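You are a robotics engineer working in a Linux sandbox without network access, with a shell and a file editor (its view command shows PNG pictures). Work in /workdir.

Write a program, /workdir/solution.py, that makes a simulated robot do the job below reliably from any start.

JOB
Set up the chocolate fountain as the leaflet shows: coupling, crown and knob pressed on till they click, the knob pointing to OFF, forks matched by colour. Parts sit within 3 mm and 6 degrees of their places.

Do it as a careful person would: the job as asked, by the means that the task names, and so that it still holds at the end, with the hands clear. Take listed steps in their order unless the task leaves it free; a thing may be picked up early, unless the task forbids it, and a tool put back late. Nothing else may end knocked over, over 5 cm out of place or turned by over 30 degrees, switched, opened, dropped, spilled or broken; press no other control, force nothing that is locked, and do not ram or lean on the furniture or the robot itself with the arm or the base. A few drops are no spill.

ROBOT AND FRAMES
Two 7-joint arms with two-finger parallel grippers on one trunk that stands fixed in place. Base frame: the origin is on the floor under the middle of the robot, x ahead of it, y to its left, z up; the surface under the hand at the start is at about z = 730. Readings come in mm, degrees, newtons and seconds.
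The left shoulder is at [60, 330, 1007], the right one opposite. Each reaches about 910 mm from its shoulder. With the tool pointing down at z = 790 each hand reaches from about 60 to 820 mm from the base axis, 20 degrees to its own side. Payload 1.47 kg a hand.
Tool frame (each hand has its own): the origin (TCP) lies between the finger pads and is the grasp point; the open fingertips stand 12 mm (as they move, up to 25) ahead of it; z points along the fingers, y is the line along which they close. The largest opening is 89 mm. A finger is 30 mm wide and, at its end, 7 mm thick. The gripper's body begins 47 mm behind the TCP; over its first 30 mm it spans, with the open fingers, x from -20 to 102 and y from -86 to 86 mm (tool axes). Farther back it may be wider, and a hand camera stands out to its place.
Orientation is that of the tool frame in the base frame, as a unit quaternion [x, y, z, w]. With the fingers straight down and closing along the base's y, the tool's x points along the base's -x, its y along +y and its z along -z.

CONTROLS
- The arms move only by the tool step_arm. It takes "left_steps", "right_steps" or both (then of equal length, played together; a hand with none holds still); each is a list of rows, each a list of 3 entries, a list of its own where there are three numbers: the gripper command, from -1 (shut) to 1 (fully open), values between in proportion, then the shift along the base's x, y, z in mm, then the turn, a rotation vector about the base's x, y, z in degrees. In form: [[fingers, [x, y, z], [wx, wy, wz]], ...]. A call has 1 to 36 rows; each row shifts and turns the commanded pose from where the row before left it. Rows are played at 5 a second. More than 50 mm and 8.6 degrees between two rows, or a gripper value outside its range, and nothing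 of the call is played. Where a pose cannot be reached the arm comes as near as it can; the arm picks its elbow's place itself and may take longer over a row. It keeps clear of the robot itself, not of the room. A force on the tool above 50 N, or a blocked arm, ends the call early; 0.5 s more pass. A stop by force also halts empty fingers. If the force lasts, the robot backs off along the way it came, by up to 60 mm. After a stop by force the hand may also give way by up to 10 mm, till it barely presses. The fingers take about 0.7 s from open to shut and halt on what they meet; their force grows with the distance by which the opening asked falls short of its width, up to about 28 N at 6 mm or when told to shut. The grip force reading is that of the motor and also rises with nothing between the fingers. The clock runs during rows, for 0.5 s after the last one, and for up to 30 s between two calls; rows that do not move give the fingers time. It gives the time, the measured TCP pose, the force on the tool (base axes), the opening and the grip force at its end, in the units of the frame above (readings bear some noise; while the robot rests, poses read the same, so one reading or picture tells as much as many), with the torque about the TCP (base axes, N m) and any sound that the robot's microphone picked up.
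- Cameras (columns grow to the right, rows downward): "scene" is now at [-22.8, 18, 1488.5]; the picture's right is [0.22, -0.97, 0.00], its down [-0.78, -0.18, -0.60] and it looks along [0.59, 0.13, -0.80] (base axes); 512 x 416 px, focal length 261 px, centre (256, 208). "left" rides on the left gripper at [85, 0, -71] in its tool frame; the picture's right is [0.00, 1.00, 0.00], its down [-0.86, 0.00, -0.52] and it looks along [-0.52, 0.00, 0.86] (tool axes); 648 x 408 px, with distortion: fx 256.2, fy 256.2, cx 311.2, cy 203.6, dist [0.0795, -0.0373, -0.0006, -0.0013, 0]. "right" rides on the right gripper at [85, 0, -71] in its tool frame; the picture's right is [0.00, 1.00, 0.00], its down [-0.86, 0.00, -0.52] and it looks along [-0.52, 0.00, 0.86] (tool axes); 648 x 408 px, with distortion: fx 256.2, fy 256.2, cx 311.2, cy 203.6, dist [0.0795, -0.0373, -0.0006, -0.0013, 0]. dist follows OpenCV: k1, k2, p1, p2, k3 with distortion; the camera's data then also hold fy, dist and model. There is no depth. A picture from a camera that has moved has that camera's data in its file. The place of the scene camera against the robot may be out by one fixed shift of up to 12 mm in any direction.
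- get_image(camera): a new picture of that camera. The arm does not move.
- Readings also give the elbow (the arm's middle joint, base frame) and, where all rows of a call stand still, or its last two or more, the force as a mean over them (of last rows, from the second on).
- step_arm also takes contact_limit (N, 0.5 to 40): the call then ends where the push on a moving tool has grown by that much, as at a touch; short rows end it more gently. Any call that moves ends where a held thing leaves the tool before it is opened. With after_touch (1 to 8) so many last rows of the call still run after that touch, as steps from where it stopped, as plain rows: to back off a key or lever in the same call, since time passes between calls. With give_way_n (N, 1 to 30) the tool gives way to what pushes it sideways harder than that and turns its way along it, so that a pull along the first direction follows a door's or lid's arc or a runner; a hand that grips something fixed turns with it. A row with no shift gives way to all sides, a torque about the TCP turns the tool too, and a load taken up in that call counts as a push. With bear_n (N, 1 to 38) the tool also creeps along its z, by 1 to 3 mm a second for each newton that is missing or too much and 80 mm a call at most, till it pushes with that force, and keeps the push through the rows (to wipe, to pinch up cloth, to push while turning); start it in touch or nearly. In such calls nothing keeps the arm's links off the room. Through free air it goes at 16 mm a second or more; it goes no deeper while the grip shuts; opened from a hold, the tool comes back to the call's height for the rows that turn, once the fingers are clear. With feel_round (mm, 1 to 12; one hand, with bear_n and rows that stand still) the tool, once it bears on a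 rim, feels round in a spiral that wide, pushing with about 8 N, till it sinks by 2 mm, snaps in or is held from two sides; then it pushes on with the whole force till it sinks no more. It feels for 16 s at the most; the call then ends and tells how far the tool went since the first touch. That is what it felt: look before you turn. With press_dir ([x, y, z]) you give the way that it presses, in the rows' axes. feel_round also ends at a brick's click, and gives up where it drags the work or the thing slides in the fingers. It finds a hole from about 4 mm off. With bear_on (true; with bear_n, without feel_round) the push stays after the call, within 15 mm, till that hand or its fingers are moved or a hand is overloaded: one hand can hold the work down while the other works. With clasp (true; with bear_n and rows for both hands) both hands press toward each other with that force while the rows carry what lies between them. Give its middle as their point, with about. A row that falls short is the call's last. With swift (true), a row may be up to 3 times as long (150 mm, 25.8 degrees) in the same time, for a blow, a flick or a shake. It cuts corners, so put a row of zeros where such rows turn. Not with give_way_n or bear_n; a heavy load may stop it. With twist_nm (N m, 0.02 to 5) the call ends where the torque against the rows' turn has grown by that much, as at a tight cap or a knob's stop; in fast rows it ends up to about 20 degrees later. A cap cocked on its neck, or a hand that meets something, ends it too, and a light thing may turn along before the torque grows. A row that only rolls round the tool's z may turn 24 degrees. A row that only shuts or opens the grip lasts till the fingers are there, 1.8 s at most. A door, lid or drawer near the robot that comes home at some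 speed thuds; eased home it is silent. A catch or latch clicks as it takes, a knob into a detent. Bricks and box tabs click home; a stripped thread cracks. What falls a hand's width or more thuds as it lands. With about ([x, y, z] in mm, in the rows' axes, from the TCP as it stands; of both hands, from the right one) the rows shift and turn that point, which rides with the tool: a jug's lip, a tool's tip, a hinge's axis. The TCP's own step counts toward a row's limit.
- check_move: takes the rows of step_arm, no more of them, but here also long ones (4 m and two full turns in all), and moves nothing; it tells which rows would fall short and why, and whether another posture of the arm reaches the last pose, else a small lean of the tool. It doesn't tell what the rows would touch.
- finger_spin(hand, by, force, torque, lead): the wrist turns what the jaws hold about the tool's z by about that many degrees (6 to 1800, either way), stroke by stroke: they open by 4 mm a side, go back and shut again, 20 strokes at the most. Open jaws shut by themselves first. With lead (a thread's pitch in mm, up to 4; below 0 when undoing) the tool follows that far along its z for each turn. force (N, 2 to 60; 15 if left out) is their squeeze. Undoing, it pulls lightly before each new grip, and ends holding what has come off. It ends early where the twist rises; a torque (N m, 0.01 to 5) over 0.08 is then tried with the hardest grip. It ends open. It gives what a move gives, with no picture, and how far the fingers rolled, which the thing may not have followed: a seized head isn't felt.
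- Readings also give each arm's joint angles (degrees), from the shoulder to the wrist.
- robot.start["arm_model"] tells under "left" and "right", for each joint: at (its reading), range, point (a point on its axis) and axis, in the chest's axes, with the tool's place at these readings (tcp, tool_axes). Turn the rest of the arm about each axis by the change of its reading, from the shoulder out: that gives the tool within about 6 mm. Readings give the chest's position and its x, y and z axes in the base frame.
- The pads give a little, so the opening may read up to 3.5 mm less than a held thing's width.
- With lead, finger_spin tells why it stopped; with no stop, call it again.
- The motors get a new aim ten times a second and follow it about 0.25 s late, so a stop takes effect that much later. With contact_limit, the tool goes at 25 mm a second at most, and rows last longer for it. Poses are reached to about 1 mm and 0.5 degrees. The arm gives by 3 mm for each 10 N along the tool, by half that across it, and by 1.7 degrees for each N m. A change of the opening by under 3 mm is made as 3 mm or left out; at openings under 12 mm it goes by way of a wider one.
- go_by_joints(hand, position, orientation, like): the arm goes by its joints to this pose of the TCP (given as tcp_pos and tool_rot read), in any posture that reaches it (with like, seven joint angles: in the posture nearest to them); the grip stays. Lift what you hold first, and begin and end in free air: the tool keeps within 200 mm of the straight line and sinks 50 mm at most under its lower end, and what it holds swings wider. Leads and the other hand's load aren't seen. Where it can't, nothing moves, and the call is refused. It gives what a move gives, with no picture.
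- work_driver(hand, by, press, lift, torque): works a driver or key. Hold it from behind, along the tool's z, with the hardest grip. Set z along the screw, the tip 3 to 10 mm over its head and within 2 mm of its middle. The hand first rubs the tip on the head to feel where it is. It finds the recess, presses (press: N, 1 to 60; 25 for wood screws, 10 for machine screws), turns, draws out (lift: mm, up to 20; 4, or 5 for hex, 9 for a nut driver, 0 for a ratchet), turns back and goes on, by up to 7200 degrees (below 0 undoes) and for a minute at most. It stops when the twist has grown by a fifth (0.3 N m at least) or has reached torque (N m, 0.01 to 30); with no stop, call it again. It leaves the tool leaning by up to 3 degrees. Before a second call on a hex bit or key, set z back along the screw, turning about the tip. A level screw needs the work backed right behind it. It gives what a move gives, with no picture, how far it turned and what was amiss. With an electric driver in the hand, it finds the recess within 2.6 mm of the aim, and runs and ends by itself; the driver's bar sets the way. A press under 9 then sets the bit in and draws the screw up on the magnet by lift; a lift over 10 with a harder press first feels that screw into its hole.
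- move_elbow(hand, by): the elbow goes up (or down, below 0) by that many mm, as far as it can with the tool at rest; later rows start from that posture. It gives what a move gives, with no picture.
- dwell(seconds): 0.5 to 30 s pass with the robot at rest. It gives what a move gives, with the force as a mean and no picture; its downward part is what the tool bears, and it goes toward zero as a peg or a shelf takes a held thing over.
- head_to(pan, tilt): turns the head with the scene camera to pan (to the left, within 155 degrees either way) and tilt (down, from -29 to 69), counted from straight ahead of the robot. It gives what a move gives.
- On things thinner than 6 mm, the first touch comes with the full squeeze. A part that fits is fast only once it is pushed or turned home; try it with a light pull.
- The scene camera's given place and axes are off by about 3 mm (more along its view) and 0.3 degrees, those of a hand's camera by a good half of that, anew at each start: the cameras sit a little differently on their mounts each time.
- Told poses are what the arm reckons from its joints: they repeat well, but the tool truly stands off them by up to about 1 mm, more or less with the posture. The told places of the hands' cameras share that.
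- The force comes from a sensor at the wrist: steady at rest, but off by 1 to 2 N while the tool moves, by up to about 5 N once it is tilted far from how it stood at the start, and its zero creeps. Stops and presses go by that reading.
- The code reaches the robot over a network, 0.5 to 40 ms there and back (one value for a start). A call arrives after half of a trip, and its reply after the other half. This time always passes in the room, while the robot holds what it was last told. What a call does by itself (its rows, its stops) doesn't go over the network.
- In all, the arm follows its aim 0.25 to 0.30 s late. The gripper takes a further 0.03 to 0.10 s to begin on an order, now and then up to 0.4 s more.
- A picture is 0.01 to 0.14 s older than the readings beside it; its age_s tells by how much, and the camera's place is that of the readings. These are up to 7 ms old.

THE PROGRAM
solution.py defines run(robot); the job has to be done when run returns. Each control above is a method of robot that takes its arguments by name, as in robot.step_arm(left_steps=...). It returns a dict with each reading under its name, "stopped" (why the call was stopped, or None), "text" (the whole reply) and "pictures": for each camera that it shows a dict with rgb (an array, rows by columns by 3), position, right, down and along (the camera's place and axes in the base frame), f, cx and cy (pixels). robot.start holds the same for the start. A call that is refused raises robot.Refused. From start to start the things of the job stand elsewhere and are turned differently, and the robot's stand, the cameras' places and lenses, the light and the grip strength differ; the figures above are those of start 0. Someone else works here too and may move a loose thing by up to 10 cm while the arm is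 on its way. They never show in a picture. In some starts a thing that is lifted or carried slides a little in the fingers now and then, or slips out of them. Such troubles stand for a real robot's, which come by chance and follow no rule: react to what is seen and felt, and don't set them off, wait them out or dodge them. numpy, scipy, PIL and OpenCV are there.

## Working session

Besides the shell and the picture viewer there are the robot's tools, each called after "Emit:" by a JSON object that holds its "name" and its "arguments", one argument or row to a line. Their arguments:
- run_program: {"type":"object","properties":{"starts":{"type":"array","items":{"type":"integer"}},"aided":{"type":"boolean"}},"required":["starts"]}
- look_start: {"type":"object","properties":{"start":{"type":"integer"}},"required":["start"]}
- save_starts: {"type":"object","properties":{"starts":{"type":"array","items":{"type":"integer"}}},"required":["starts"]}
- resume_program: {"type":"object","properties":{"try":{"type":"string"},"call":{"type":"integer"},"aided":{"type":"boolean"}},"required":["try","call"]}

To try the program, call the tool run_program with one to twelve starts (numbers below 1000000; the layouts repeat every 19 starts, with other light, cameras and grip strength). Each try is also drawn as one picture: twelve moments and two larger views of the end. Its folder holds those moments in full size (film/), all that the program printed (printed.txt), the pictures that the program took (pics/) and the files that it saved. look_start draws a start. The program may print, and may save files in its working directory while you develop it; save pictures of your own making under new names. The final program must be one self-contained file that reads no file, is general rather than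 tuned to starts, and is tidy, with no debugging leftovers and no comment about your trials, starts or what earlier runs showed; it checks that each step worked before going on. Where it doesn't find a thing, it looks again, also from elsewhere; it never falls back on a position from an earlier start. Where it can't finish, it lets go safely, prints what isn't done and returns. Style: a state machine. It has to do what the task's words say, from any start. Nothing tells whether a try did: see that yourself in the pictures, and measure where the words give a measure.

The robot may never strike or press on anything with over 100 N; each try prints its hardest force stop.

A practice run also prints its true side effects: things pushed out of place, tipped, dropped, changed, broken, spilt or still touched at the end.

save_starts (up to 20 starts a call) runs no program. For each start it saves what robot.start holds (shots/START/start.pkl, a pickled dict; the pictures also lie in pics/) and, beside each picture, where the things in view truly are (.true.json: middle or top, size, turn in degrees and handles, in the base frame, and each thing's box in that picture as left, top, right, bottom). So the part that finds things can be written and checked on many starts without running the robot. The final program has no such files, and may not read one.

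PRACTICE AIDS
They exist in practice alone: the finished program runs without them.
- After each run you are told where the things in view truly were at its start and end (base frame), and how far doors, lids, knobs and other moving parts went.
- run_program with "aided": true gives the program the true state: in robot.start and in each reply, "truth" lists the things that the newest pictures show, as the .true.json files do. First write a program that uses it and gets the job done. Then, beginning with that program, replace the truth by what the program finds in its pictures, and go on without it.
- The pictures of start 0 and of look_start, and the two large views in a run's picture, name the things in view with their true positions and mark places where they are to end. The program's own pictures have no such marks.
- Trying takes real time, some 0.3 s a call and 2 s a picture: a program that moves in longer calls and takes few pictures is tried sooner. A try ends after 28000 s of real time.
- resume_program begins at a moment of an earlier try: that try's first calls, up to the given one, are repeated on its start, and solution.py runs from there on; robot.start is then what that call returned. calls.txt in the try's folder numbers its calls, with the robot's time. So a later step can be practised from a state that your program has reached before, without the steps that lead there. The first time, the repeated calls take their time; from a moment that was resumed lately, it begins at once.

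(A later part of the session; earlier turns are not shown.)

```bash
cd /workdir; cat src/c_table.py src/e_plan.py
```

```text
# ---------------------------------------------------------------- what stands on the table

class Table:
    """What is known of the table: its bare wood, the base, the boards and the parts."""

    AREA = ((150, -750), (1000, 850))
    PLAIN, SURE, PROBABLE, LIKELY = 0.45, 0.4, 0.3, 0.15

    def __init__(self):
        self.parts = parts_of_leaflet()
        self.base, self.boards = None, []
        low, high = self.AREA
        x, y = np.meshgrid(np.arange(low[0], high[0], GRID), np.arange(low[1], high[1], GRID), indexing="ij")
        self.grid = np.dstack([x, y, np.full(x.shape, TABLE)])
        self.top = np.ones(x.shape, bool)

    def fixtures(self):
        return [(BASE, self.base), *self.boards]

    def things(self, without=None):
        """Shapes and poses of all that is known, except one part."""
        return self.fixtures() + [(part.shape, part.pose) for part in self.parts if part.pose and part is not without]

    @property
    def leaflet(self):
        """The pose of the leaflet, which leans back behind the boards."""
        return Pose(np.mean([pose.p for _, pose in self.boards], axis=0) + [170, 0, 0], pitch(35))

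    def obstacles(self, without=None):
        return self.things(without) + [(LEAFLET, self.leaflet)]

    def waiting(self):
        """The parts that aren't on yet and whose seat is free, in the leaflet's order."""
        return [part for part in self.parts if not part.placed and all(other.host is not part for other in self.parts)]

    def floor(self, places):
        """The level of the table, board or base plate under each place."""
        levels = np.full(places.shape[:-1], TABLE)
        for shape, pose in self.fixtures():
            slab = shape.members[0][0]
            over = np.all(np.abs(pose.local(places) - slab.middle)[..., :2] < slab.half[:2], axis=-1)
            levels[over] = TABLE + slab.high[2]
        return levels

    def find_fixtures(self, pictures):
        """Finds the base and the boards, and where there is wood; tells whether all were found."""
        rating, base = find_base(pictures)
        if rating < 0.3:
            return False
        found = [(BASE, base)]
        for shape in (FORK_BOARD, TIER_BOARD):
            _, board = best(*((rating + forks_over(pose, pictures) * (shape is FORK_BOARD), pose)
                              for rating, pose in find_board(shape, pictures, self.AREA)
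                              if rating > 0.3 and all(np.linalg.norm(pose.p - other.p) > 220 for _, other in found)))
            if not board:
                return False
            found.append((shape, board))
        self.base, self.boards = base, found[1:]
        self.match_forks(pictures)
        bare = (plan_view(pictures, "wood", self.grid + 5 * UP)[0] < 0.5).astype(np.uint8)
        self.top = cv2.morphologyEx(bare, cv2.MORPH_OPEN, np.ones((int(125 / GRID) | 1,) * 2)) == 0
        self.top |= box_sum(self.floor(self.grid) > TABLE, 30) > 0.5
        self.top &= (np.abs(self.grid - self.leaflet.p - [150, 0, 0])[..., :2] > [150, 225]).any(-1)
        return True

    def refit_base(self, picture, more):
        """Measures the base anew in a picture in which more things stand in front of it."""
        placed = [part for part in self.parts if part.placed]
        others = more + [(part.shape, part.pose) for part in placed]
        base = fit(BASE, self.base, [picture], (4, 4, 1.5, 0.1, 0.1, 2), others=others)
        if edge_support(BASE, base, [picture], others) < self.LIKELY:
            base = best((self.SURE, base), find_base([picture]))[1]
        for part in placed:
            part.pose = base @ self.base.inverse() @ part.pose
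        self.base = base

    def on_seat(self, part, goal, picture):
        """The rating and pose of a part that sits at its goal or has stopped on the way down to it."""
        others, matches = self.things(part), []
        for height in np.linspace(0, part.travel, 3) if part.press else [0]:
            pose = fit(part.shape, goal.shifted(UP * height), [picture], (4, 4, 1.5, 3, 3, 0.01), others=others)
            matches.append((likeness(part, pose, [picture], others) * (0.85 if height else 1), pose))
        return best(*matches)

    def match_forks(self, pictures):
        """Gives each fork the tube whose ring has its colour."""
        ring = np.array([yaw(a)[0] for a in range(0, 360, 30)]) * 7.5
        rings = self.base(np.array([ring + (*tube, 70) for tube in TUBES]))
        shares = np.array([plan_view(pictures, colour, rings)[0].mean(1) for colour in FORK_COLOURS])
        order = max(permutations(range(len(TUBES))), key=lambda order: shares[range(len(order)), order].sum())
        for part in self.parts:
            if part.shape is FORK:
                part.seat = (*TUBES[order[FORK_COLOURS.index(part.colour)]], 20)

    def tops(self, without):
        """The level of the highest thing over each place of the grid; a fork stands in its rack, not on it."""
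        tops = self.floor(self.grid)
        for shape, pose in self.things(without):
            if shape not in (FORK_BOARD, TIER_BOARD, FORK):
                near = np.linalg.norm((self.grid - pose(shape.middle))[..., :2], axis=-1) < shape.reach
                tops[near] = np.maximum(tops[near], shape.tops(pose, self.grid[near]))
        return tops

    def free_spots(self, part):
        """Level places with room all round, those nearest to the middle of the robot's reach first."""
        ground = self.grid[::6, ::6][box_sum(~self.top, 90)[::6, ::6] == 0]
        around = self.floor(ground[:, None] + corners(*[[-1, 0, 1]] * 2, [0]) * (part.shape.reach + 12))
        ground[:, 2] = around.max(1)
        off_peg = np.linalg.norm(ground - self.boards[1][1](PEG), axis=1) > part.shape.reach + 15
        ground = ground[(np.ptp(around, axis=1) == 0) & off_peg]
        room = np.min([shape.distance(pose.local(ground + 25 * UP)) for shape, pose in self.obstacles(part)
                       if shape is not TIER_BOARD], axis=0)
        rating = np.minimum(room - part.shape.reach, 70) - np.linalg.norm(ground[:, :2] - (460, part.pose.p[1] / 2), axis=1) / 5
        return ground[peaks((rating + 1000) * (room > part.shape.reach + 15), ground, 90, 4)]

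    def room_at(self, part, places):
        """How far each place is from the table's edge and from anything that rises over a part's foot."""
        low = self.top & (self.tops(part) < part.pose(part.shape.rims[0])[:, 2].min() + 5)
        cells = np.clip(np.round((places[:, :2] - self.AREA[0]) / GRID).astype(int), 0, np.subtract(low.shape, 1))
        return GRID * cv2.distanceTransform(low.astype(np.uint8), cv2.DIST_L2, 3)[tuple(cells.T)]

    def search(self, part, pictures, where):
        """The rating and pose of the best match for a part that rests over the marked places of the grid."""
        shape, tops = part.shape, self.tops(part)
        coloured = np.zeros(tops.shape, bool)
        for rise in (min(shape.radius, shape.height / 2), shape.height - 3):
            colour, seen = plan_view(pictures, part.colour, self.grid * [1, 1, 0] + (tops + rise)[..., None] * UP)
            coloured |= box_sum(colour, 0.7 * shape.radius) > 0.25 * box_sum(seen, 0.7 * shape.radius) + 0.1
        poses = resting_poses(shape, tops, np.argwhere(where & coloured & self.top))
        poses[:, :2] = poses[:, :2] * GRID + self.AREA[0]
        guesses = Finder(part, pictures, self.things(part)).likeliest(poses, 5)
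        return best(*(self.match(part, guess, pictures) for guess in guesses))

    def around(self, place, radius):
        return np.linalg.norm((self.grid - place)[..., :2], axis=-1) < radius

    def untried(self, part):
        """All places but those where the last close looks didn't show the part."""
        return ~np.any([~self.top, *(self.around(ghost, 20) for ghost in part.ghosts[-2:])], axis=0)

    def possible(self, part, pose):
        """1, or less for a pose at which a part would stick in what it rests on; a cup may stand in a well."""
        points = pose(part.shape.rims[0])
        sunk = (self.floor(points[:, None] + corners([-9, 9], [-9, 9], [0])).min(1) - points[:, 2]).max()
        return 1.0 if part.shape is CUP else 1 - 0.4 * ramp(sunk, 2.5, 5)

    def match(self, part, guess, pictures):
        """The rating and pose of the part as it best fits the pictures near a guess."""
        middle = guess(part.shape.middle)
        others = [(shape, pose) for shape, pose in self.things(part)
                  if np.linalg.norm(pose(shape.middle) - middle) < shape.reach + 150 and shape is not TIER_BOARD]
        pictures = [picture for picture in pictures if picture.shows(guess(part.shape.skin[0][::20])).mean() > 0.4]
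        pictures = sorted(pictures, key=lambda picture: np.linalg.norm(picture.eye - middle))[:4]
        if part.shape is FORK and guess.tilt >= 10:
            guess = along_handle(part, fit(FORK, guess, pictures, FREE, others=others), pictures, others)
            middle = guess(UP * np.mean(HANDLE))
        levels = np.unique(self.floor(middle + corners(*[[-1, 0, 1]] * 2, [0]) * part.shape.radius))
        rating, pose = best(*((bonus * self.possible(part, pose) * likeness(part, pose, pictures, others), pose)
                              for bonus, pose in settle(part.shape, guess, pictures, others, levels)))
        return rating * (0.5 + 0.5 * surround_support(part.shape, pose, pictures, others)), pose

    def recognise(self, part, pictures):
        """The rating and pose of a part in close pictures of where it should be; it may have been moved."""
        place = part.middle
        found = best(self.match(part, part.pose, pictures), self.search(part, pictures, self.around(place, 25)))
        if found[0] > self.SURE:
            return found
        return best(found, self.search(part, pictures, self.around(place, 130) & self.untried(part)))

    def find_parts(self, pictures):
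        """Looks for the parts whose place isn't known, the plainest to see first."""
        order = ("basin", "raspberries", "marshmallows", "tier", "fork", "knob", "auger", "crown", "tower", "coupling")
        for part in (part for word in order for part in self.parts if word in part.name and not part.pose):
            bare, untried = self.tops(part) <= TABLE + BOARD_HEIGHT, self.untried(part)
            rating, pose = self.search(part, pictures, untried & bare)
            if rating < self.SURE:
                rating, pose = best((rating, pose), self.search(part, pictures, untried & ~bare))
            part.pose = pose if rating > self.LIKELY else None


# ---------------------------------------------------------------- planning grasps

PLAY = 12.0                      # how much wider than a part the fingers open round it
HOVER = 25.0                     # how far over the mouth of its seat a part is brought
AZIMUTHS = np.arange(0, 360, 15)


@dataclass
class Grasp:
    tool: Pose                   # in the part's frame
    width: float
    cost: float
    short: float = 0.0           # how far above its place the part has to be let go


@dataclass
class Plan:
    arm: Arm
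    grasp: Grasp
    goal: Pose
    cost: float
    relay: bool = False          # whether the goal is only a place to take the part anew from


def pad_cover(tool, width, low, high, doubt):
    """How many mm of the part's axis, between two levels, lie well within the pads if it is off by the doubt."""
    axis = corners([-doubt, doubt], [0], np.arange(low + 0.5, high)).reshape(2, -1, 3)
    x, _, z = np.moveaxis(tool.local(axis), -1, 0)
    over = np.abs(np.dstack([x, z - fingertip(width) + 18.5])) - [11, 14.5]
    inside = 4 - np.linalg.norm(np.maximum(over, 0), axis=-1) - np.minimum(over.max(-1), 0)
    return np.clip(inside / 4, 0, 1).sum(1).min()


def pad_corners(R, width):
    """The centres of the fingertips' rounded corners, from the TCP."""
    return corners([-11, 11], [0], [fingertip(width) - 4]) @ R.T


def upright_tools(low, high, width):
    """Tool poses from above, with the pads as well centred on the band as they can be."""
    for lean in (-20, -10, 0, 10, 20, 30, 37, 45, 52):
        R = tool_axes(0, lean)
        ends, offsets = pad_corners(R, width), np.arange(-24, 24, 1.5)
        for bottom in np.arange(low - 6, high - 5, max((high - low) / 6, 1.5)):
            tools = [Pose([x, 0, bottom + 4 - ends[:, 2].min()], R) for x in offsets]
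            covers = np.array([pad_cover(tool, width, low, high, 2.5) for tool in tools])
            k = np.argmax(covers - 1e-3 * np.abs(offsets + ends[:, 0].mean()))
            yield tools[k], lean, covers[k], 0.0


def sideways_tools(low, high, width):
    """Tool poses from the side, with the fingertips past the axis but short of the far side."""
    for lean in (-60, -50, 50, 55, 60, 70, 80, 95, 110, 125, 135):
        R = tool_axes(0, lean)
        ends, side = pad_corners(R, width), np.sign(lean)
        for bottom in np.arange(low - 6, high - 5, max((high - low) / 4, 2.4)):
            for past in np.arange(min(width / 2 - 2.2, 15), 2, -max(width / 8, 2.5))[:3]:
                tool = Pose([side * (past - 4 - (side * ends[:, 0]).max()), 0, bottom + 4 - ends[:, 2].min()], R)
                yield tool, lean, pad_cover(tool, width, low, high, 1), max(0.0, 2 - bottom)


@cache
def grasps_for(part, lying):
    """The ways to hold a part between the pads, the firmest first; the closing line is across its axis."""
    grasps, itself = [], [(part.shape, Pose())]
    for low, high, width in part.bands:
        for tool, lean, cover, short in (sideways_tools if lying else upright_tools)(low, high, width):
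            gaps = [clearance(*placed_balls([tool], rows), itself, -np.inf)[0]
                    for rows in (finger_balls(width + 2), finger_balls(width + PLAY), BODY)]
            if cover >= 2 and gaps[0] > 0.3 and gaps[1] > 0.8 and gaps[2] > 4:
                awkward = min(((lean - 28) / 25) ** 2, 7) + short / 4
                grasps.append(Grasp(tool, width, 12 / cover + awkward, short))
    return sorted(grasps, key=lambda grasp: grasp.cost)


def way_out(tool):
    """The direction nearest to straight up in which open fingers leave a part."""
    return unit(UP - tool.R[:, 1] * tool.R[2, 1])


def stay_costs(arm, tools, openings, rise, things):
    """For each pose, what it costs to come down to it from this far up and to work the fingers there."""
    costs = arm.strain(tools)
    costs = np.maximum(costs, arm.strain([tool.shifted(UP * rise) for tool in tools]))
    fingers = np.vstack([finger_balls(opening) for opening in openings])
    for height in (0, 15, 40, 75):
        left = np.flatnonzero(np.isfinite(costs))
        if len(left):
            poses = [tools[k].shifted(way_out(tools[k]) * height) for k in left]
            near, far = clearance(*placed_balls(poses, fingers), things), clearance(*arm.body_balls(poses), things)
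            cost = 1.5 * ramp(near, 6, 1) ** 2 + 2 * ramp(far, 25, 4) ** 2
            costs[left] += np.where((near > 1) & (far > 4), cost, np.inf)
    return costs


def best_plan(arms, part, pose, goals, things, rise, most_short, limit=30.0):
    """The cheapest way to take a part from a pose to one of the goals, or None; the first arm is preferred."""
    lying, standing = pose.tilt > 60, goals[0].tilt < 45
    top = heading(pose.R[2]) + 180 if pose.tilt > 3 else 0
    spins = [Pose(R=yaw(top + a)) for a in AZIMUTHS]
    found = Plan(None, None, None, limit)
    for grasp in grasps_for(part, lying):
        if grasp.cost >= found.cost:
            break
        short = grasp.short * standing
        if short > most_short or standing and grasp.tool.axis[2] > -0.1:
            continue
        openings = (grasp.width, grasp.width + PLAY)
        holds = [hold for hold in (spin @ grasp.tool for spin in spins) if not lying or abs((pose @ hold).R[2, 1]) < 0.55]
        holds = [hold for hold in holds if (pose @ hold).axis[2] < -0.3]
        for rank, arm in enumerate(arms if holds else []):
            picks = rank + stay_costs(arm, [pose @ hold for hold in holds], openings, 90, things)
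            picks += [(pose @ hold).R[2, 1] ** 2 * (12 if lying else 2) for hold in holds]
            usable = [k for k in np.argsort(picks) if grasp.cost + picks[k] < found.cost]
            pairs = [(k, goal) for k in usable[:24 // len(goals) + 2] for goal in goals]
            if pairs:
                tools = [goal.shifted(UP * short) @ holds[k] for k, goal in pairs]
                costs = grasp.cost + stay_costs(arm, tools, openings, rise, things)
                costs += [picks[k] + degrees_apart(pose @ holds[k], tool) / 200 + 12 * tool.R[2, 1] ** 2
                          for (k, _), tool in zip(pairs, tools)]
                if costs.min() < found.cost:
                    k, goal = pairs[costs.argmin()]
                    found = Plan(arm, Grasp(holds[k], grasp.width, grasp.cost, short), goal, costs.min())
    return found if found.arm else None


def relay_plan(arms, part, goals, table):
    """The cheapest way to put a part down so that it can then be taken to one of the goals, or None."""
    things, shape, plans = table.obstacles(part), part.shape, []
    stands = [[np.eye(3)]] if shape.height < 6 * shape.radius else []
    lies = [[yaw(a) @ pitch(shape.lying_tilts[0]) for a in range(0, 360, 45)]] if part.pose.tilt > 60 else []
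    for spot in table.free_spots(part):
        for turns in stands + lies:
            for rest in (shape.resting(spot, R, spot[2]) for R in turns):
                second = best_plan(arms, part, rest, goals, things, part.travel + 40, part.most_short, 13)
                first = second and best_plan(arms, part, part.pose, [rest @ Pose(R=yaw(a)) for a in AZIMUTHS], things, 60, 6)
                if first:
                    plans.append(Plan(first.arm, first.grasp, first.goal, first.cost + second.cost, relay=True))
            if plans:
                return min(plans, key=lambda plan: plan.cost)
    return None


def in_the_way(arms, part, goals, table):
    """The nearest loose part that keeps the hand from taking this one to its place, or None."""
    loose = [other for other in table.parts if other.pose and other is not part and not (other.placed or other.host)]
    fixed = [thing for thing in table.obstacles(part) if all(thing[1] is not other.pose for other in loose)]
    plan = best_plan(arms, part, part.pose, goals, fixed, part.travel + 40, part.most_short)
    for other in sorted(loose, key=lambda other: np.linalg.norm(other.pose.p - part.pose.p)) if plan else []:
        tools, width = [pose @ plan.grasp.tool for pose in (part.pose, plan.goal)], plan.grasp.width
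        if np.isinf(stay_costs(plan.arm, tools, (width, width + PLAY), 0, [(other.shape, other.pose)])).any():
            return other
    return None


def pushing_tools(points, way):
    """Costs and poses of shut fingers that stand behind these points of a part, flat side on to the way."""
    aside, foot = np.cross(UP, way), points[:, 2].min()
    for height in (2.5, 6, 9, 13, 22):
        met = points[points[:, 2] > foot + max(height + 2, 9)]
        for side, lean in corners([90, -90], [0, 20, -20], [0])[:, :2] if len(met) else []:
            R, rear = tool_axes(heading(way) + side, lean), met[(met @ way).argmin()]
            ends = pad_corners(R, 0)
            tool = Pose([*(rear - ends.mean(0))[:2], foot + height + 4 - ends[:, 2].min()], R)
            for offset, back, _ in corners(np.arange(-12, 13, 2), [11, 17], [0]):
                yield height / 4 + abs(lean) / 10 + abs(offset) / 5 + back / 10, tool.shifted(aside * offset - way * back)


def shove_plan(arms, part, table):
    """The arm, and the poses between which its fingers push a part to where it has more room; or None."""
    shape, things = part.shape, table.obstacles(part)
    points, lengths = part.pose(np.vstack([shape.rims[0], shape.skin[0]])), np.arange(0, 161, 10)
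    ways = np.array([yaw(heading(part.pose.axis) + a)[:, 0] for a in AZIMUTHS])
    shifts = (ways[:, None] * lengths[:, None]).reshape(-1, 3)
    gaps = clearance(points + shifts[:, None], np.zeros((len(shifts), len(points))), things).reshape(len(ways), -1)
    rooms = table.room_at(part, part.pose(UP * np.mean(part.bands[0][:2])) + shifts).reshape(len(ways), -1)
    gains = np.minimum(rooms, shape.radius + 50) - rooms[:, :1] - lengths / 15
    gains *= (np.minimum.accumulate(gaps, 1) > min(gaps[0, 0], 0) - 3) & (rooms > shape.radius + 15)
    for k in np.argsort(-gains.max(1))[:(gains.max(1) > 3).sum()]:
        costs, tools = zip(*pushing_tools(points, ways[k]))
        stroke = ways[k] * (lengths[gains[k].argmax()] + 5)
        for arm in arms:
            total = costs + stay_costs(arm, tools, [0], 60, [*things, (shape, part.pose)])
            for j in np.argsort(total)[:min(np.isfinite(total).sum(), 12)]:
                along = [tools[j].shifted(stroke * share) for share in np.linspace(0, 1, 12)]
                if np.isfinite(stay_costs(arm, along, [0], 60, things)).all():
                    return arm, along[0], along[-1]
    return None


def press_plan(arms, at_hand, part, things):
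    """The arm and the pose in which the fingertips just touch a part's top."""
    level, opening = part.press
    options = []
    for lean in (0, 15, 30, 45):
        for azimuth in AZIMUTHS:
            R = tool_axes(azimuth, lean)
            ends = pad_corners(R, opening)
            lowest = ends[ends[:, 2].argmin()] if lean else ends.mean(0)
            options.append((lean, Pose(part.pose(UP * level) + UP * 4 - lowest, R)))
    plans = [(cost + lean / 10 + 3 * (arm is not at_hand), arm, tool) for arm in arms
             for cost, (lean, tool) in zip(stay_costs(arm, [tool for _, tool in options], [opening], 60, things), options)]
    cost, arm, tool = min(plans, key=lambda plan: plan[0])
    if not np.isfinite(cost):
        raise OutOfReach("its top can't be reached")
    return arm, tool
```

```bash
cd /workdir; cat src/d_arm.py
```

```text
# ---------------------------------------------------------------- the arms

OPEN = 89.0
STILL = (np.zeros(3), np.zeros(3))
CAMERA_DOWN = 31.0               # the lean at which the hand camera looks straight down


class StepFailed(Exception):
    """A step didn't go as planned."""


class OutOfReach(StepFailed):
    """The arm has no way to where it should go."""


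def tool_axes(azimuth, lean):
    """Fingers down with the camera toward the azimuth, then leaning that way."""
    return yaw(azimuth) @ pitch(-lean) @ np.diag([1.0, -1.0, -1.0])


def looking_at(place, azimuth, lean, distance, offset=(0, 0)):
    """The tool's pose for a picture of a place from this distance, with the camera moved ahead and aside."""
    R = tool_axes(azimuth, lean)
    return Pose(place + R @ (pitch(-CAMERA_DOWN) @ [*offset, -distance] - CAMERA), R)


def balls(*groups):
    """Rows of x, y, z and radius, mirrored across the tool's y."""
    half = np.vstack([np.c_[centres, np.full(len(centres), radius)] for centres, radius in groups])
    return np.unique(np.vstack([half, half * [1, -1, 1, 1]]) + 0.0, axis=0)


def finger_balls(opening):
    gap, tip = opening / 2, fingertip(opening)
    return balls((corners([-11.5, -4, 4, 11.5], [gap + 3.6], tip - np.array([3.6, 11, 21, 33])), 3.6),
                 (corners([-4, 4], [gap + 7.5], tip - np.array([12, 24, 36])), 5.5),
                 (corners([-8, 8], [gap + 10], [tip - 48]), 9),
                 (corners([0], [0.8 * gap + 30], [tip - 62]), 12), (corners([0], [0.6 * gap + 48], [tip - 77]), 12))


BODY = balls((corners([-10, 10], [0, 19, 38], [-58]), 12), (corners([-9, 9], [0, 32], [-80]), 21),
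             (corners([-8, 8], [25], [-110]), 28), (corners([0], [10], [-145, -185]), 45),
             (corners([0], [0], [-245]), 65), (corners([-42], [6], [-92, -113]), 17),
             (np.array([[92, 0, -82]]), 21), (np.array([[70, 0, -98], [52, 0, -110]]), 11))


def part_balls(part):
    """Balls along a part's axis that wrap it, or rings of small ones if it is wide."""
    shape = part.shape
    if shape.radius > 30:
        rims = shape.rims[0]
        return np.c_[rims, np.full(len(rims), 2.0)][::5]
    levels = np.linspace(0, shape.height, int(shape.height / 12) + 2)
    ring = np.array([yaw(a)[0] for a in range(0, 360, 45)]) * shape.radius
    return np.array([[*point[:2], level, 2.0] for level in levels for point in ring])


def loaded_balls(part, held, opening):
    """The balls of the fingers and of the part that they hold, in the tool's frame."""
    carried = part_balls(part)
    return np.vstack([finger_balls(opening), np.c_[held(carried[:, :3]), carried[:, 3]]])


def placed_balls(poses, rows):
    centres = np.array([pose(rows[:, :3]) for pose in poses])
    return centres, np.broadcast_to(rows[:, 3], centres.shape[:2])


def clearance(centres, radii, things, floor=TABLE):
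    """For each row of balls, the least gap to the floor and the things, up to 30 mm."""
    gaps = np.minimum(centres[..., 2] - radii - floor, 30)
    low, high = centres.min((0, 1)), centres.max((0, 1))
    for shape, pose in things:
        middle = pose(shape.middle)
        if np.linalg.norm(np.clip(middle, low, high) - middle) > shape.reach + radii.max() + 30:
            continue
        near = np.linalg.norm(centres - middle, axis=-1) < shape.reach + radii + 30
        if near.any():
            gaps[near] = np.minimum(gaps[near], shape.distance(pose.local(centres[near])) - radii[near])
    return gaps.min(-1)


def free_to_open(pose, way, things):
    """The first pose along a way from this one in which the fingers have room at any opening."""
    poses = [pose.shifted(way * by) for by in range(0, 200, 8)]
    fingers = np.vstack([finger_balls(opening) for opening in (0, 30, 60, OPEN)])
    return poses[np.argmax(clearance(*placed_balls(poses, fingers), things) > 10)]


def between(start, end, shares):
    rotation = Rotation.from_matrix(end.R @ start.R.T).as_rotvec()
    turns = Rotation.from_rotvec(np.outer(shares, rotation)).as_matrix()
    return [Pose(start.p + share * (end.p - start.p), R @ start.R) for share, R in zip(shares, turns)]


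def steps_along(waypoints):
    """Poses at most 25 mm and 6 degrees apart on the straight ways between waypoints."""
    poses = [waypoints[0]]
    for start, end in zip(waypoints, waypoints[1:]):
        count = int(max(np.linalg.norm(end.p - start.p) / 25, degrees_apart(start, end) / 6)) + 1
        poses += between(start, end, np.arange(1, count + 1) / count)
    return poses


def degrees_apart(a, b):
    return np.degrees(np.arccos(np.clip((np.trace(a.R.T @ b.R) - 1) / 2, -1, 1)))


def rows_between(start, end, shares):
    spin = Rotation.from_matrix(end.R @ start.R.T).as_rotvec(degrees=True)
    return [((end.p - start.p) * share, spin * share) for share in shares]


class Chain:
    """The joints of an arm, which follow the tool by the least change. Methods take a stack of postures."""

    def __init__(self, model, chest, tool):
        self.at, self.limits, self.tool = np.array(model["at"]), np.array(model["range"]), tool
        self.points, self.axes = chest(model["point"]), unit(model["axis"]) @ chest.R.T

    def forward(self, postures):
        """The joints' points and axes, and the tool's place and axes."""
        spins = (postures - self.at)[..., None] * self.axes
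        turns = Rotation.from_rotvec(spins.reshape(-1, 3), degrees=True).as_matrix().reshape(-1, 7, 3, 3)
        R, shift, points, axes = np.tile(np.eye(3), (len(postures), 1, 1)), 0.0, [], []
        for k in range(7):
            points.append(R @ self.points[k] + shift)
            axes.append(R @ self.axes[k])
            R = R @ turns[:, k]
            shift = points[k] - R @ self.points[k]
        return np.stack(points, 1), np.stack(axes, 1), R @ self.tool.p + shift, R @ self.tool.R

    def change(self, postures, pose):
        """The least change of the joints that takes the tool toward a pose."""
        points, axes, p, R = self.forward(postures)
        gain = np.concatenate([np.cross(axes, p[:, None] - points) / 1000, axes], -1)
        miss = np.hstack([(pose.p - p) / 1000, Rotation.from_matrix(pose.R @ R.transpose(0, 2, 1)).as_rotvec()])
        pull = np.linalg.solve(gain.transpose(0, 2, 1) @ gain + 2e-5 * np.eye(6), miss[..., None])
        return np.clip(np.degrees(gain @ pull)[..., 0], -40, 40)

    def postures_at(self, pose):
        """A spread of the postures that put the tool at a pose."""
        postures = np.random.default_rng(0).uniform(*(0.8 * self.limits.T), (400, 7))
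        for _ in range(40):
            change = self.change(postures, pose)
            postures = (postures + change + 170) % 360 - 170
        margins = np.abs(postures[..., None] - self.limits).min((1, 2))
        margins *= (np.abs(change).max(1) < 0.1) & (np.clip(postures, *self.limits.T) == postures).all(1)
        return postures[peaks(margins, postures, 18, 60)]

    def effort(self, postures, waypoints, things):
        """For each posture, a cost of following the waypoints from it; infinite where that can't be done."""
        track = [postures]
        for pose in steps_along(waypoints):
            track.append(track[-1] + self.change(track[-1], pose))
        track = np.array(track)
        speed = np.abs(np.diff(track, axis=0)).max((0, 2))
        margin = np.minimum(track - self.limits[:, 0], self.limits[:, 1] - track).min((0, 2))
        joints = self.forward(track.reshape(-1, 7))[0]
        elbow, wrist = joints[:, 3], joints[:, 5]
        forearm = elbow[:, None] + np.linspace(0, 1, 5)[:, None] * (wrist - elbow)[:, None]
        room = clearance(forearm, np.full(forearm.shape[:2], 60.0), things).reshape(len(track), -1).min(0)
        height = (elbow[:, 2] - self.points[0, 2]).reshape(len(track), -1).min(0)
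        inward = np.hypot(elbow[:, 0], elbow[:, 1]).reshape(len(track), -1).min(0)
        cost = (4 * ramp(margin, 30, 4) ** 2 + 10 * ramp(speed, 12, 35) + 4 * ramp(room, 30, 5)
                + 2 * ramp(height, 120, -60) + 4 * ramp(inward, 240, 140))
        return np.where((margin > 4) & (speed < 35) & (room > 5), cost, np.inf)


class Arm:
    """One arm with its hand and camera."""

    LONGEST, WRIST_BACK, WRIST_ASIDE = 649.0, 247.0, 76.0
    SWING_HEIGHT = 980.0

    def __init__(self, robot, side):
        self.robot, self.side, self.reply = robot, side, robot.start
        chest = Pose(robot.start["chest position"], np.array(robot.start["chest axes"]).T)
        self.chain = Chain(robot.start["arm_model"][side], chest, self.pose)
        self.shoulder = self.chain.points[0]
        self.home = looking_at(np.array([520, 1.45 * self.shoulder[1], TABLE]), 0, CAMERA_DOWN, 430)
        self.home_postures = self.chain.postures_at(self.home)
        self.other_arm = np.array([self.shoulder, self.wrists([self.home])[0][0], self.home.p]) * [1, -1, 1]
        self.calibration, self.asked, self.clicked = Calibration(), OPEN, False
        self.shunned = []        # poses that it has failed to reach

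    def reading(self, name):
        return np.array(self.reply[f"{self.side}_{name}"], float)

    @property
    def pose(self):
        return Pose(self.reading("tcp_pos"), Rotation.from_quat(self.reading("tool_rot")).as_matrix())

    @property
    def posture(self):
        return self.reading("joint angles")

    @property
    def opening(self):
        return float(self.reading("opening"))

    def wrists(self, poses):
        """For each pose of the tool, where the wrist is and how far the last joint is from its middle."""
        toward = np.array([pose.local(self.shoulder) for pose in poses])
        aside = self.WRIST_ASIDE * unit(toward * [1, 1, 0]) - self.WRIST_BACK * UP
        return np.array([pose(w) for pose, w in zip(poses, aside)]), np.degrees(np.arctan2(toward[:, 1], -toward[:, 0]))

    def strain(self, poses):
        """For each pose, a cost that grows toward the limits of the arm and is infinite past them."""
        wrists, roll = self.wrists(poses)
        spare = self.LONGEST - np.linalg.norm(wrists - self.shoulder, axis=1)
        bend = np.array([angle_between(w - self.shoulder, pose.axis) for pose, w in zip(poses, wrists)])
        hands = np.array([wrists, [pose.p for pose in poses]])
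        apart = np.linalg.norm(hands[:, :, None] - self.other_arm, axis=-1).min((0, 2))
        cost = (roll / 100) ** 4 + 3 * (ramp(spare, 70, 10) ** 2 + ramp(spare, 360, 430) + ramp(bend, 110, 135)
                                        + ramp(apart, 300, 230))
        for shunned in self.shunned:
            cost += [4 * (np.linalg.norm(pose.p - shunned.p) < 100 and degrees_apart(pose, shunned) < 25) for pose in poses]
        return np.where((spare > 10) & (spare < 430) & (np.abs(roll) < 150) & (bend < 135) & (apart > 230), cost, np.inf)

    def effort(self, waypoints, things):
        """What it costs the joints, as they stand, to follow these waypoints."""
        return self.chain.effort(self.posture[None], waypoints, things)[0]

    def body_balls(self, poses):
        """The balls of the hand's body and of the forearm."""
        centres, radii = placed_balls(poses, BODY)
        wrists = self.wrists(poses)[0]
        forearm = wrists[:, None] + unit(self.shoulder - wrists)[:, None] * np.array([0, 80, 160])[:, None]
        return np.hstack([centres, forearm]), np.hstack([radii, np.full(forearm.shape[:2], 60.0)])

    def room(self, poses, things, extra):
        """For each pose, the least gap between the things and the arm with some more balls on the tool."""
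        return np.minimum(clearance(*self.body_balls(poses), things), clearance(*placed_balls(poses, extra), things))

    def roomiest(self, poses, costs, things, extra, gap):
        """The cost and the pose of the cheapest of these poses that is in reach and clear of the things."""
        costs = costs + self.strain(poses) + np.where(self.room(poses, things, extra) > gap, 0, np.inf)
        return costs.min(), poses[costs.argmin()]

    def viewpoint(self, place, distance, offset, things):
        """The cost and the pose of the best view of a place from above, some way off it."""
        options = corners([0, -30, 30, -60, 60], [CAMERA_DOWN, 15, 0, 45], [0, 30, 60, 100, 150])
        bearing = heading(place - self.shoulder)
        poses = [looking_at(place, bearing + by, lean, distance + more, offset) for by, lean, more in options]
        costs = np.abs(options - [0, CAMERA_DOWN, 0]) @ [1 / 60, 1 / 30, 1 / 40]
        return self.roomiest(poses, costs, things, finger_balls(OPEN), 20)

    def steps(self, rows):
        fingers = self.asked / (OPEN / 2) - 1
        return {f"{self.side}_steps": [[fingers, [*map(float, shift)], [*map(float, spin)]] for shift, spin in rows]}

    def play(self, rows, **options):
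        """Plays shifts and turns of the tool; tells whether all of them were played."""
        for first in range(0, len(rows), 36):
            self.reply = self.robot.step_arm(**self.steps(rows[first:first + 36]), **options)
            self.clicked |= bool(re.search(r"^heard.*(snap|click)", self.reply["text"], re.MULTILINE))
            if self.reply["stopped"]:
                return False
        return True

    def grip(self, opening):
        self.asked = opening
        self.play([STILL] * 2)

    def try_move(self, goal, pace=48.0):
        """Goes straight to a pose, easing in and out; tells whether it came to rest there."""
        start = self.pose
        count = int(1.45 * max(np.linalg.norm(goal.p - start.p) / pace, degrees_apart(start, goal) / 8.2)) + 1
        shares = 1 - 0.4 * np.cos(2 * np.pi * (np.arange(count) + 0.5) / count)
        if not self.play([*rows_between(start, goal, shares / shares.sum()), STILL]):
            raise StepFailed(self.reply["stopped"])
        return np.linalg.norm(self.pose.p - goal.p) < 6 and degrees_apart(self.pose, goal) < 3

    def move(self, goal, pace=48.0):
        if not self.try_move(goal, pace):
            raise StepFailed(f"the {self.side} arm fell short of its pose")

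    def rise(self, height, pace=48.0):
        if self.pose.p[2] < height - 2:
            self.try_move(self.pose.shifted(UP * (height - self.pose.p[2])), pace)

    def feel(self, goal, force, pace):
        """Goes slowly toward a pose till the push grows by the force; tells whether it got there."""
        start, self.clicked = self.pose, False
        count = int(max(np.linalg.norm(goal.p - start.p) / pace, degrees_apart(start, goal) / 2)) + 1
        played = self.play(rows_between(start, goal, [1 / count] * count), contact_limit=force)
        given = self.pose.p - goal.p
        if played and np.linalg.norm(given) > 2:
            self.play([(given / 2, np.zeros(3))] * 2)
        return played and np.linalg.norm(given) <= 2

    def swing_home(self, then, things):
        """Goes home by the joints, through free air, into a posture that suits the waypoints after it."""
        way, orientation = [self.home, *then], Rotation.from_matrix(self.home.R).as_quat().tolist()
        costs = self.chain.effort(self.home_postures, way, things)
        order = np.argsort(costs + np.abs(self.home_postures - self.posture).max(1) / 150)
        for k in order[:min(np.isfinite(costs).sum(), 8)]:
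            with suppress(self.robot.Refused):
                self.reply = self.robot.go_by_joints(hand=self.side, position=self.home.p.tolist(),
                                                     orientation=orientation, like=self.home_postures[k].tolist())
                if self.effort(way, things) < costs[k] + 2:
                    return

    def level_path(self, start, end):
        """The middle pose and the poses of a path on which the last joint turns the way that it can."""
        options = []
        for about in (0, 180):
            middle = between(start, end, [0.5])[0]
            middle = middle.turned(yaw(about), middle.p)
            path = between(start, middle, np.linspace(0, 1, 12)) + between(middle, end, np.linspace(0, 1, 12))
            options.append((np.abs(self.wrists(path)[1]).max() + about / 18, [middle] if about else [], path))
        return min(options, key=lambda option: option[0])[1:]

    def route(self, start, goal, things, extra):
        """Waypoints from one pose to another that pass over the things as low as is safe."""
        near = np.linalg.norm((start.p - goal.p)[:2]) < 80
        gap = np.clip(self.room([start, goal], things, extra).min() - 2, 5, 20) if near else 20
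        for height in min(start.p[2], goal.p[2]) + np.arange(0, 450, 15):
            first, last = (pose.shifted(UP * max(height - pose.p[2], 0)) for pose in (start, goal))
            vias, path = self.level_path(first, last)
            if self.room(path, things, extra).min() >= gap:
                break
        return [start, first, *vias, last, goal]

    def from_home(self, waypoints, things, extra):
        """The way from home along these waypoints, and what it costs in the best posture."""
        way = [*self.route(self.home, waypoints[0], things, extra), *waypoints[1:]]
        return way, self.chain.effort(self.home_postures, way, things).min()

    def follow(self, waypoints, pace=48.0):
        """Goes along waypoints as far as it can; tells whether it reached the last."""
        return all(self.try_move(end, pace) for start, end in zip(waypoints, waypoints[1:])
                   if np.linalg.norm(end.p - start.p) > 0.01 or degrees_apart(start, end) > 0.01)

    def confirm(self, waypoints):
        """Asks the robot whether the arm, as it stands, can go along these waypoints."""
        rows = [rows_between(start, end, [1])[0] for start, end in zip([self.pose, *waypoints], waypoints)]
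        if "fall short" in self.robot.check_move(**self.steps(rows))["text"]:
            self.shunned += [waypoints[0], waypoints[-1]]
            raise OutOfReach(f"the {self.side} arm can't take it all the way")

    def go_home(self, things, extra, then):
        """Goes home and there takes a posture that suits the waypoints after it."""
        if np.isinf(self.effort(self.route(self.pose, self.home, things, extra), things)):
            self.rise(self.home.p[2])
        if not self.follow(self.route(self.pose, self.home, things, extra)):
            self.rise(self.home.p[2])
        if self.pose.p[2] > self.SWING_HEIGHT:
            self.swing_home(then, things)

    def travel(self, goal, things, extra, then, loaded):
        """Goes to a pose in a posture that also suits the waypoints after it; an empty hand may go by way of home."""
        route = self.route(self.pose, goal, things, extra)
        cost = self.effort([*route, *then], things)
        if cost > 2 and not loaded:
            anew, least = self.from_home([goal, *then], things, extra)
            if least + 2 < cost:
                self.go_home(things, extra, anew)
                route = self.route(self.pose, goal, things, extra)
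                cost = self.effort([*route, *then], things)
        if not np.isfinite(cost) or not self.follow(route, 32 if loaded else 48):
            self.shunned += [goal, *then[-1:]]
            raise OutOfReach(f"the {self.side} arm can't get there")

    def shot(self):
        return self.robot.get_image(camera=self.side)["pictures"][self.side], self.pose, self.opening

    def look(self):
        return Picture(*self.shot(), self.calibration)
```

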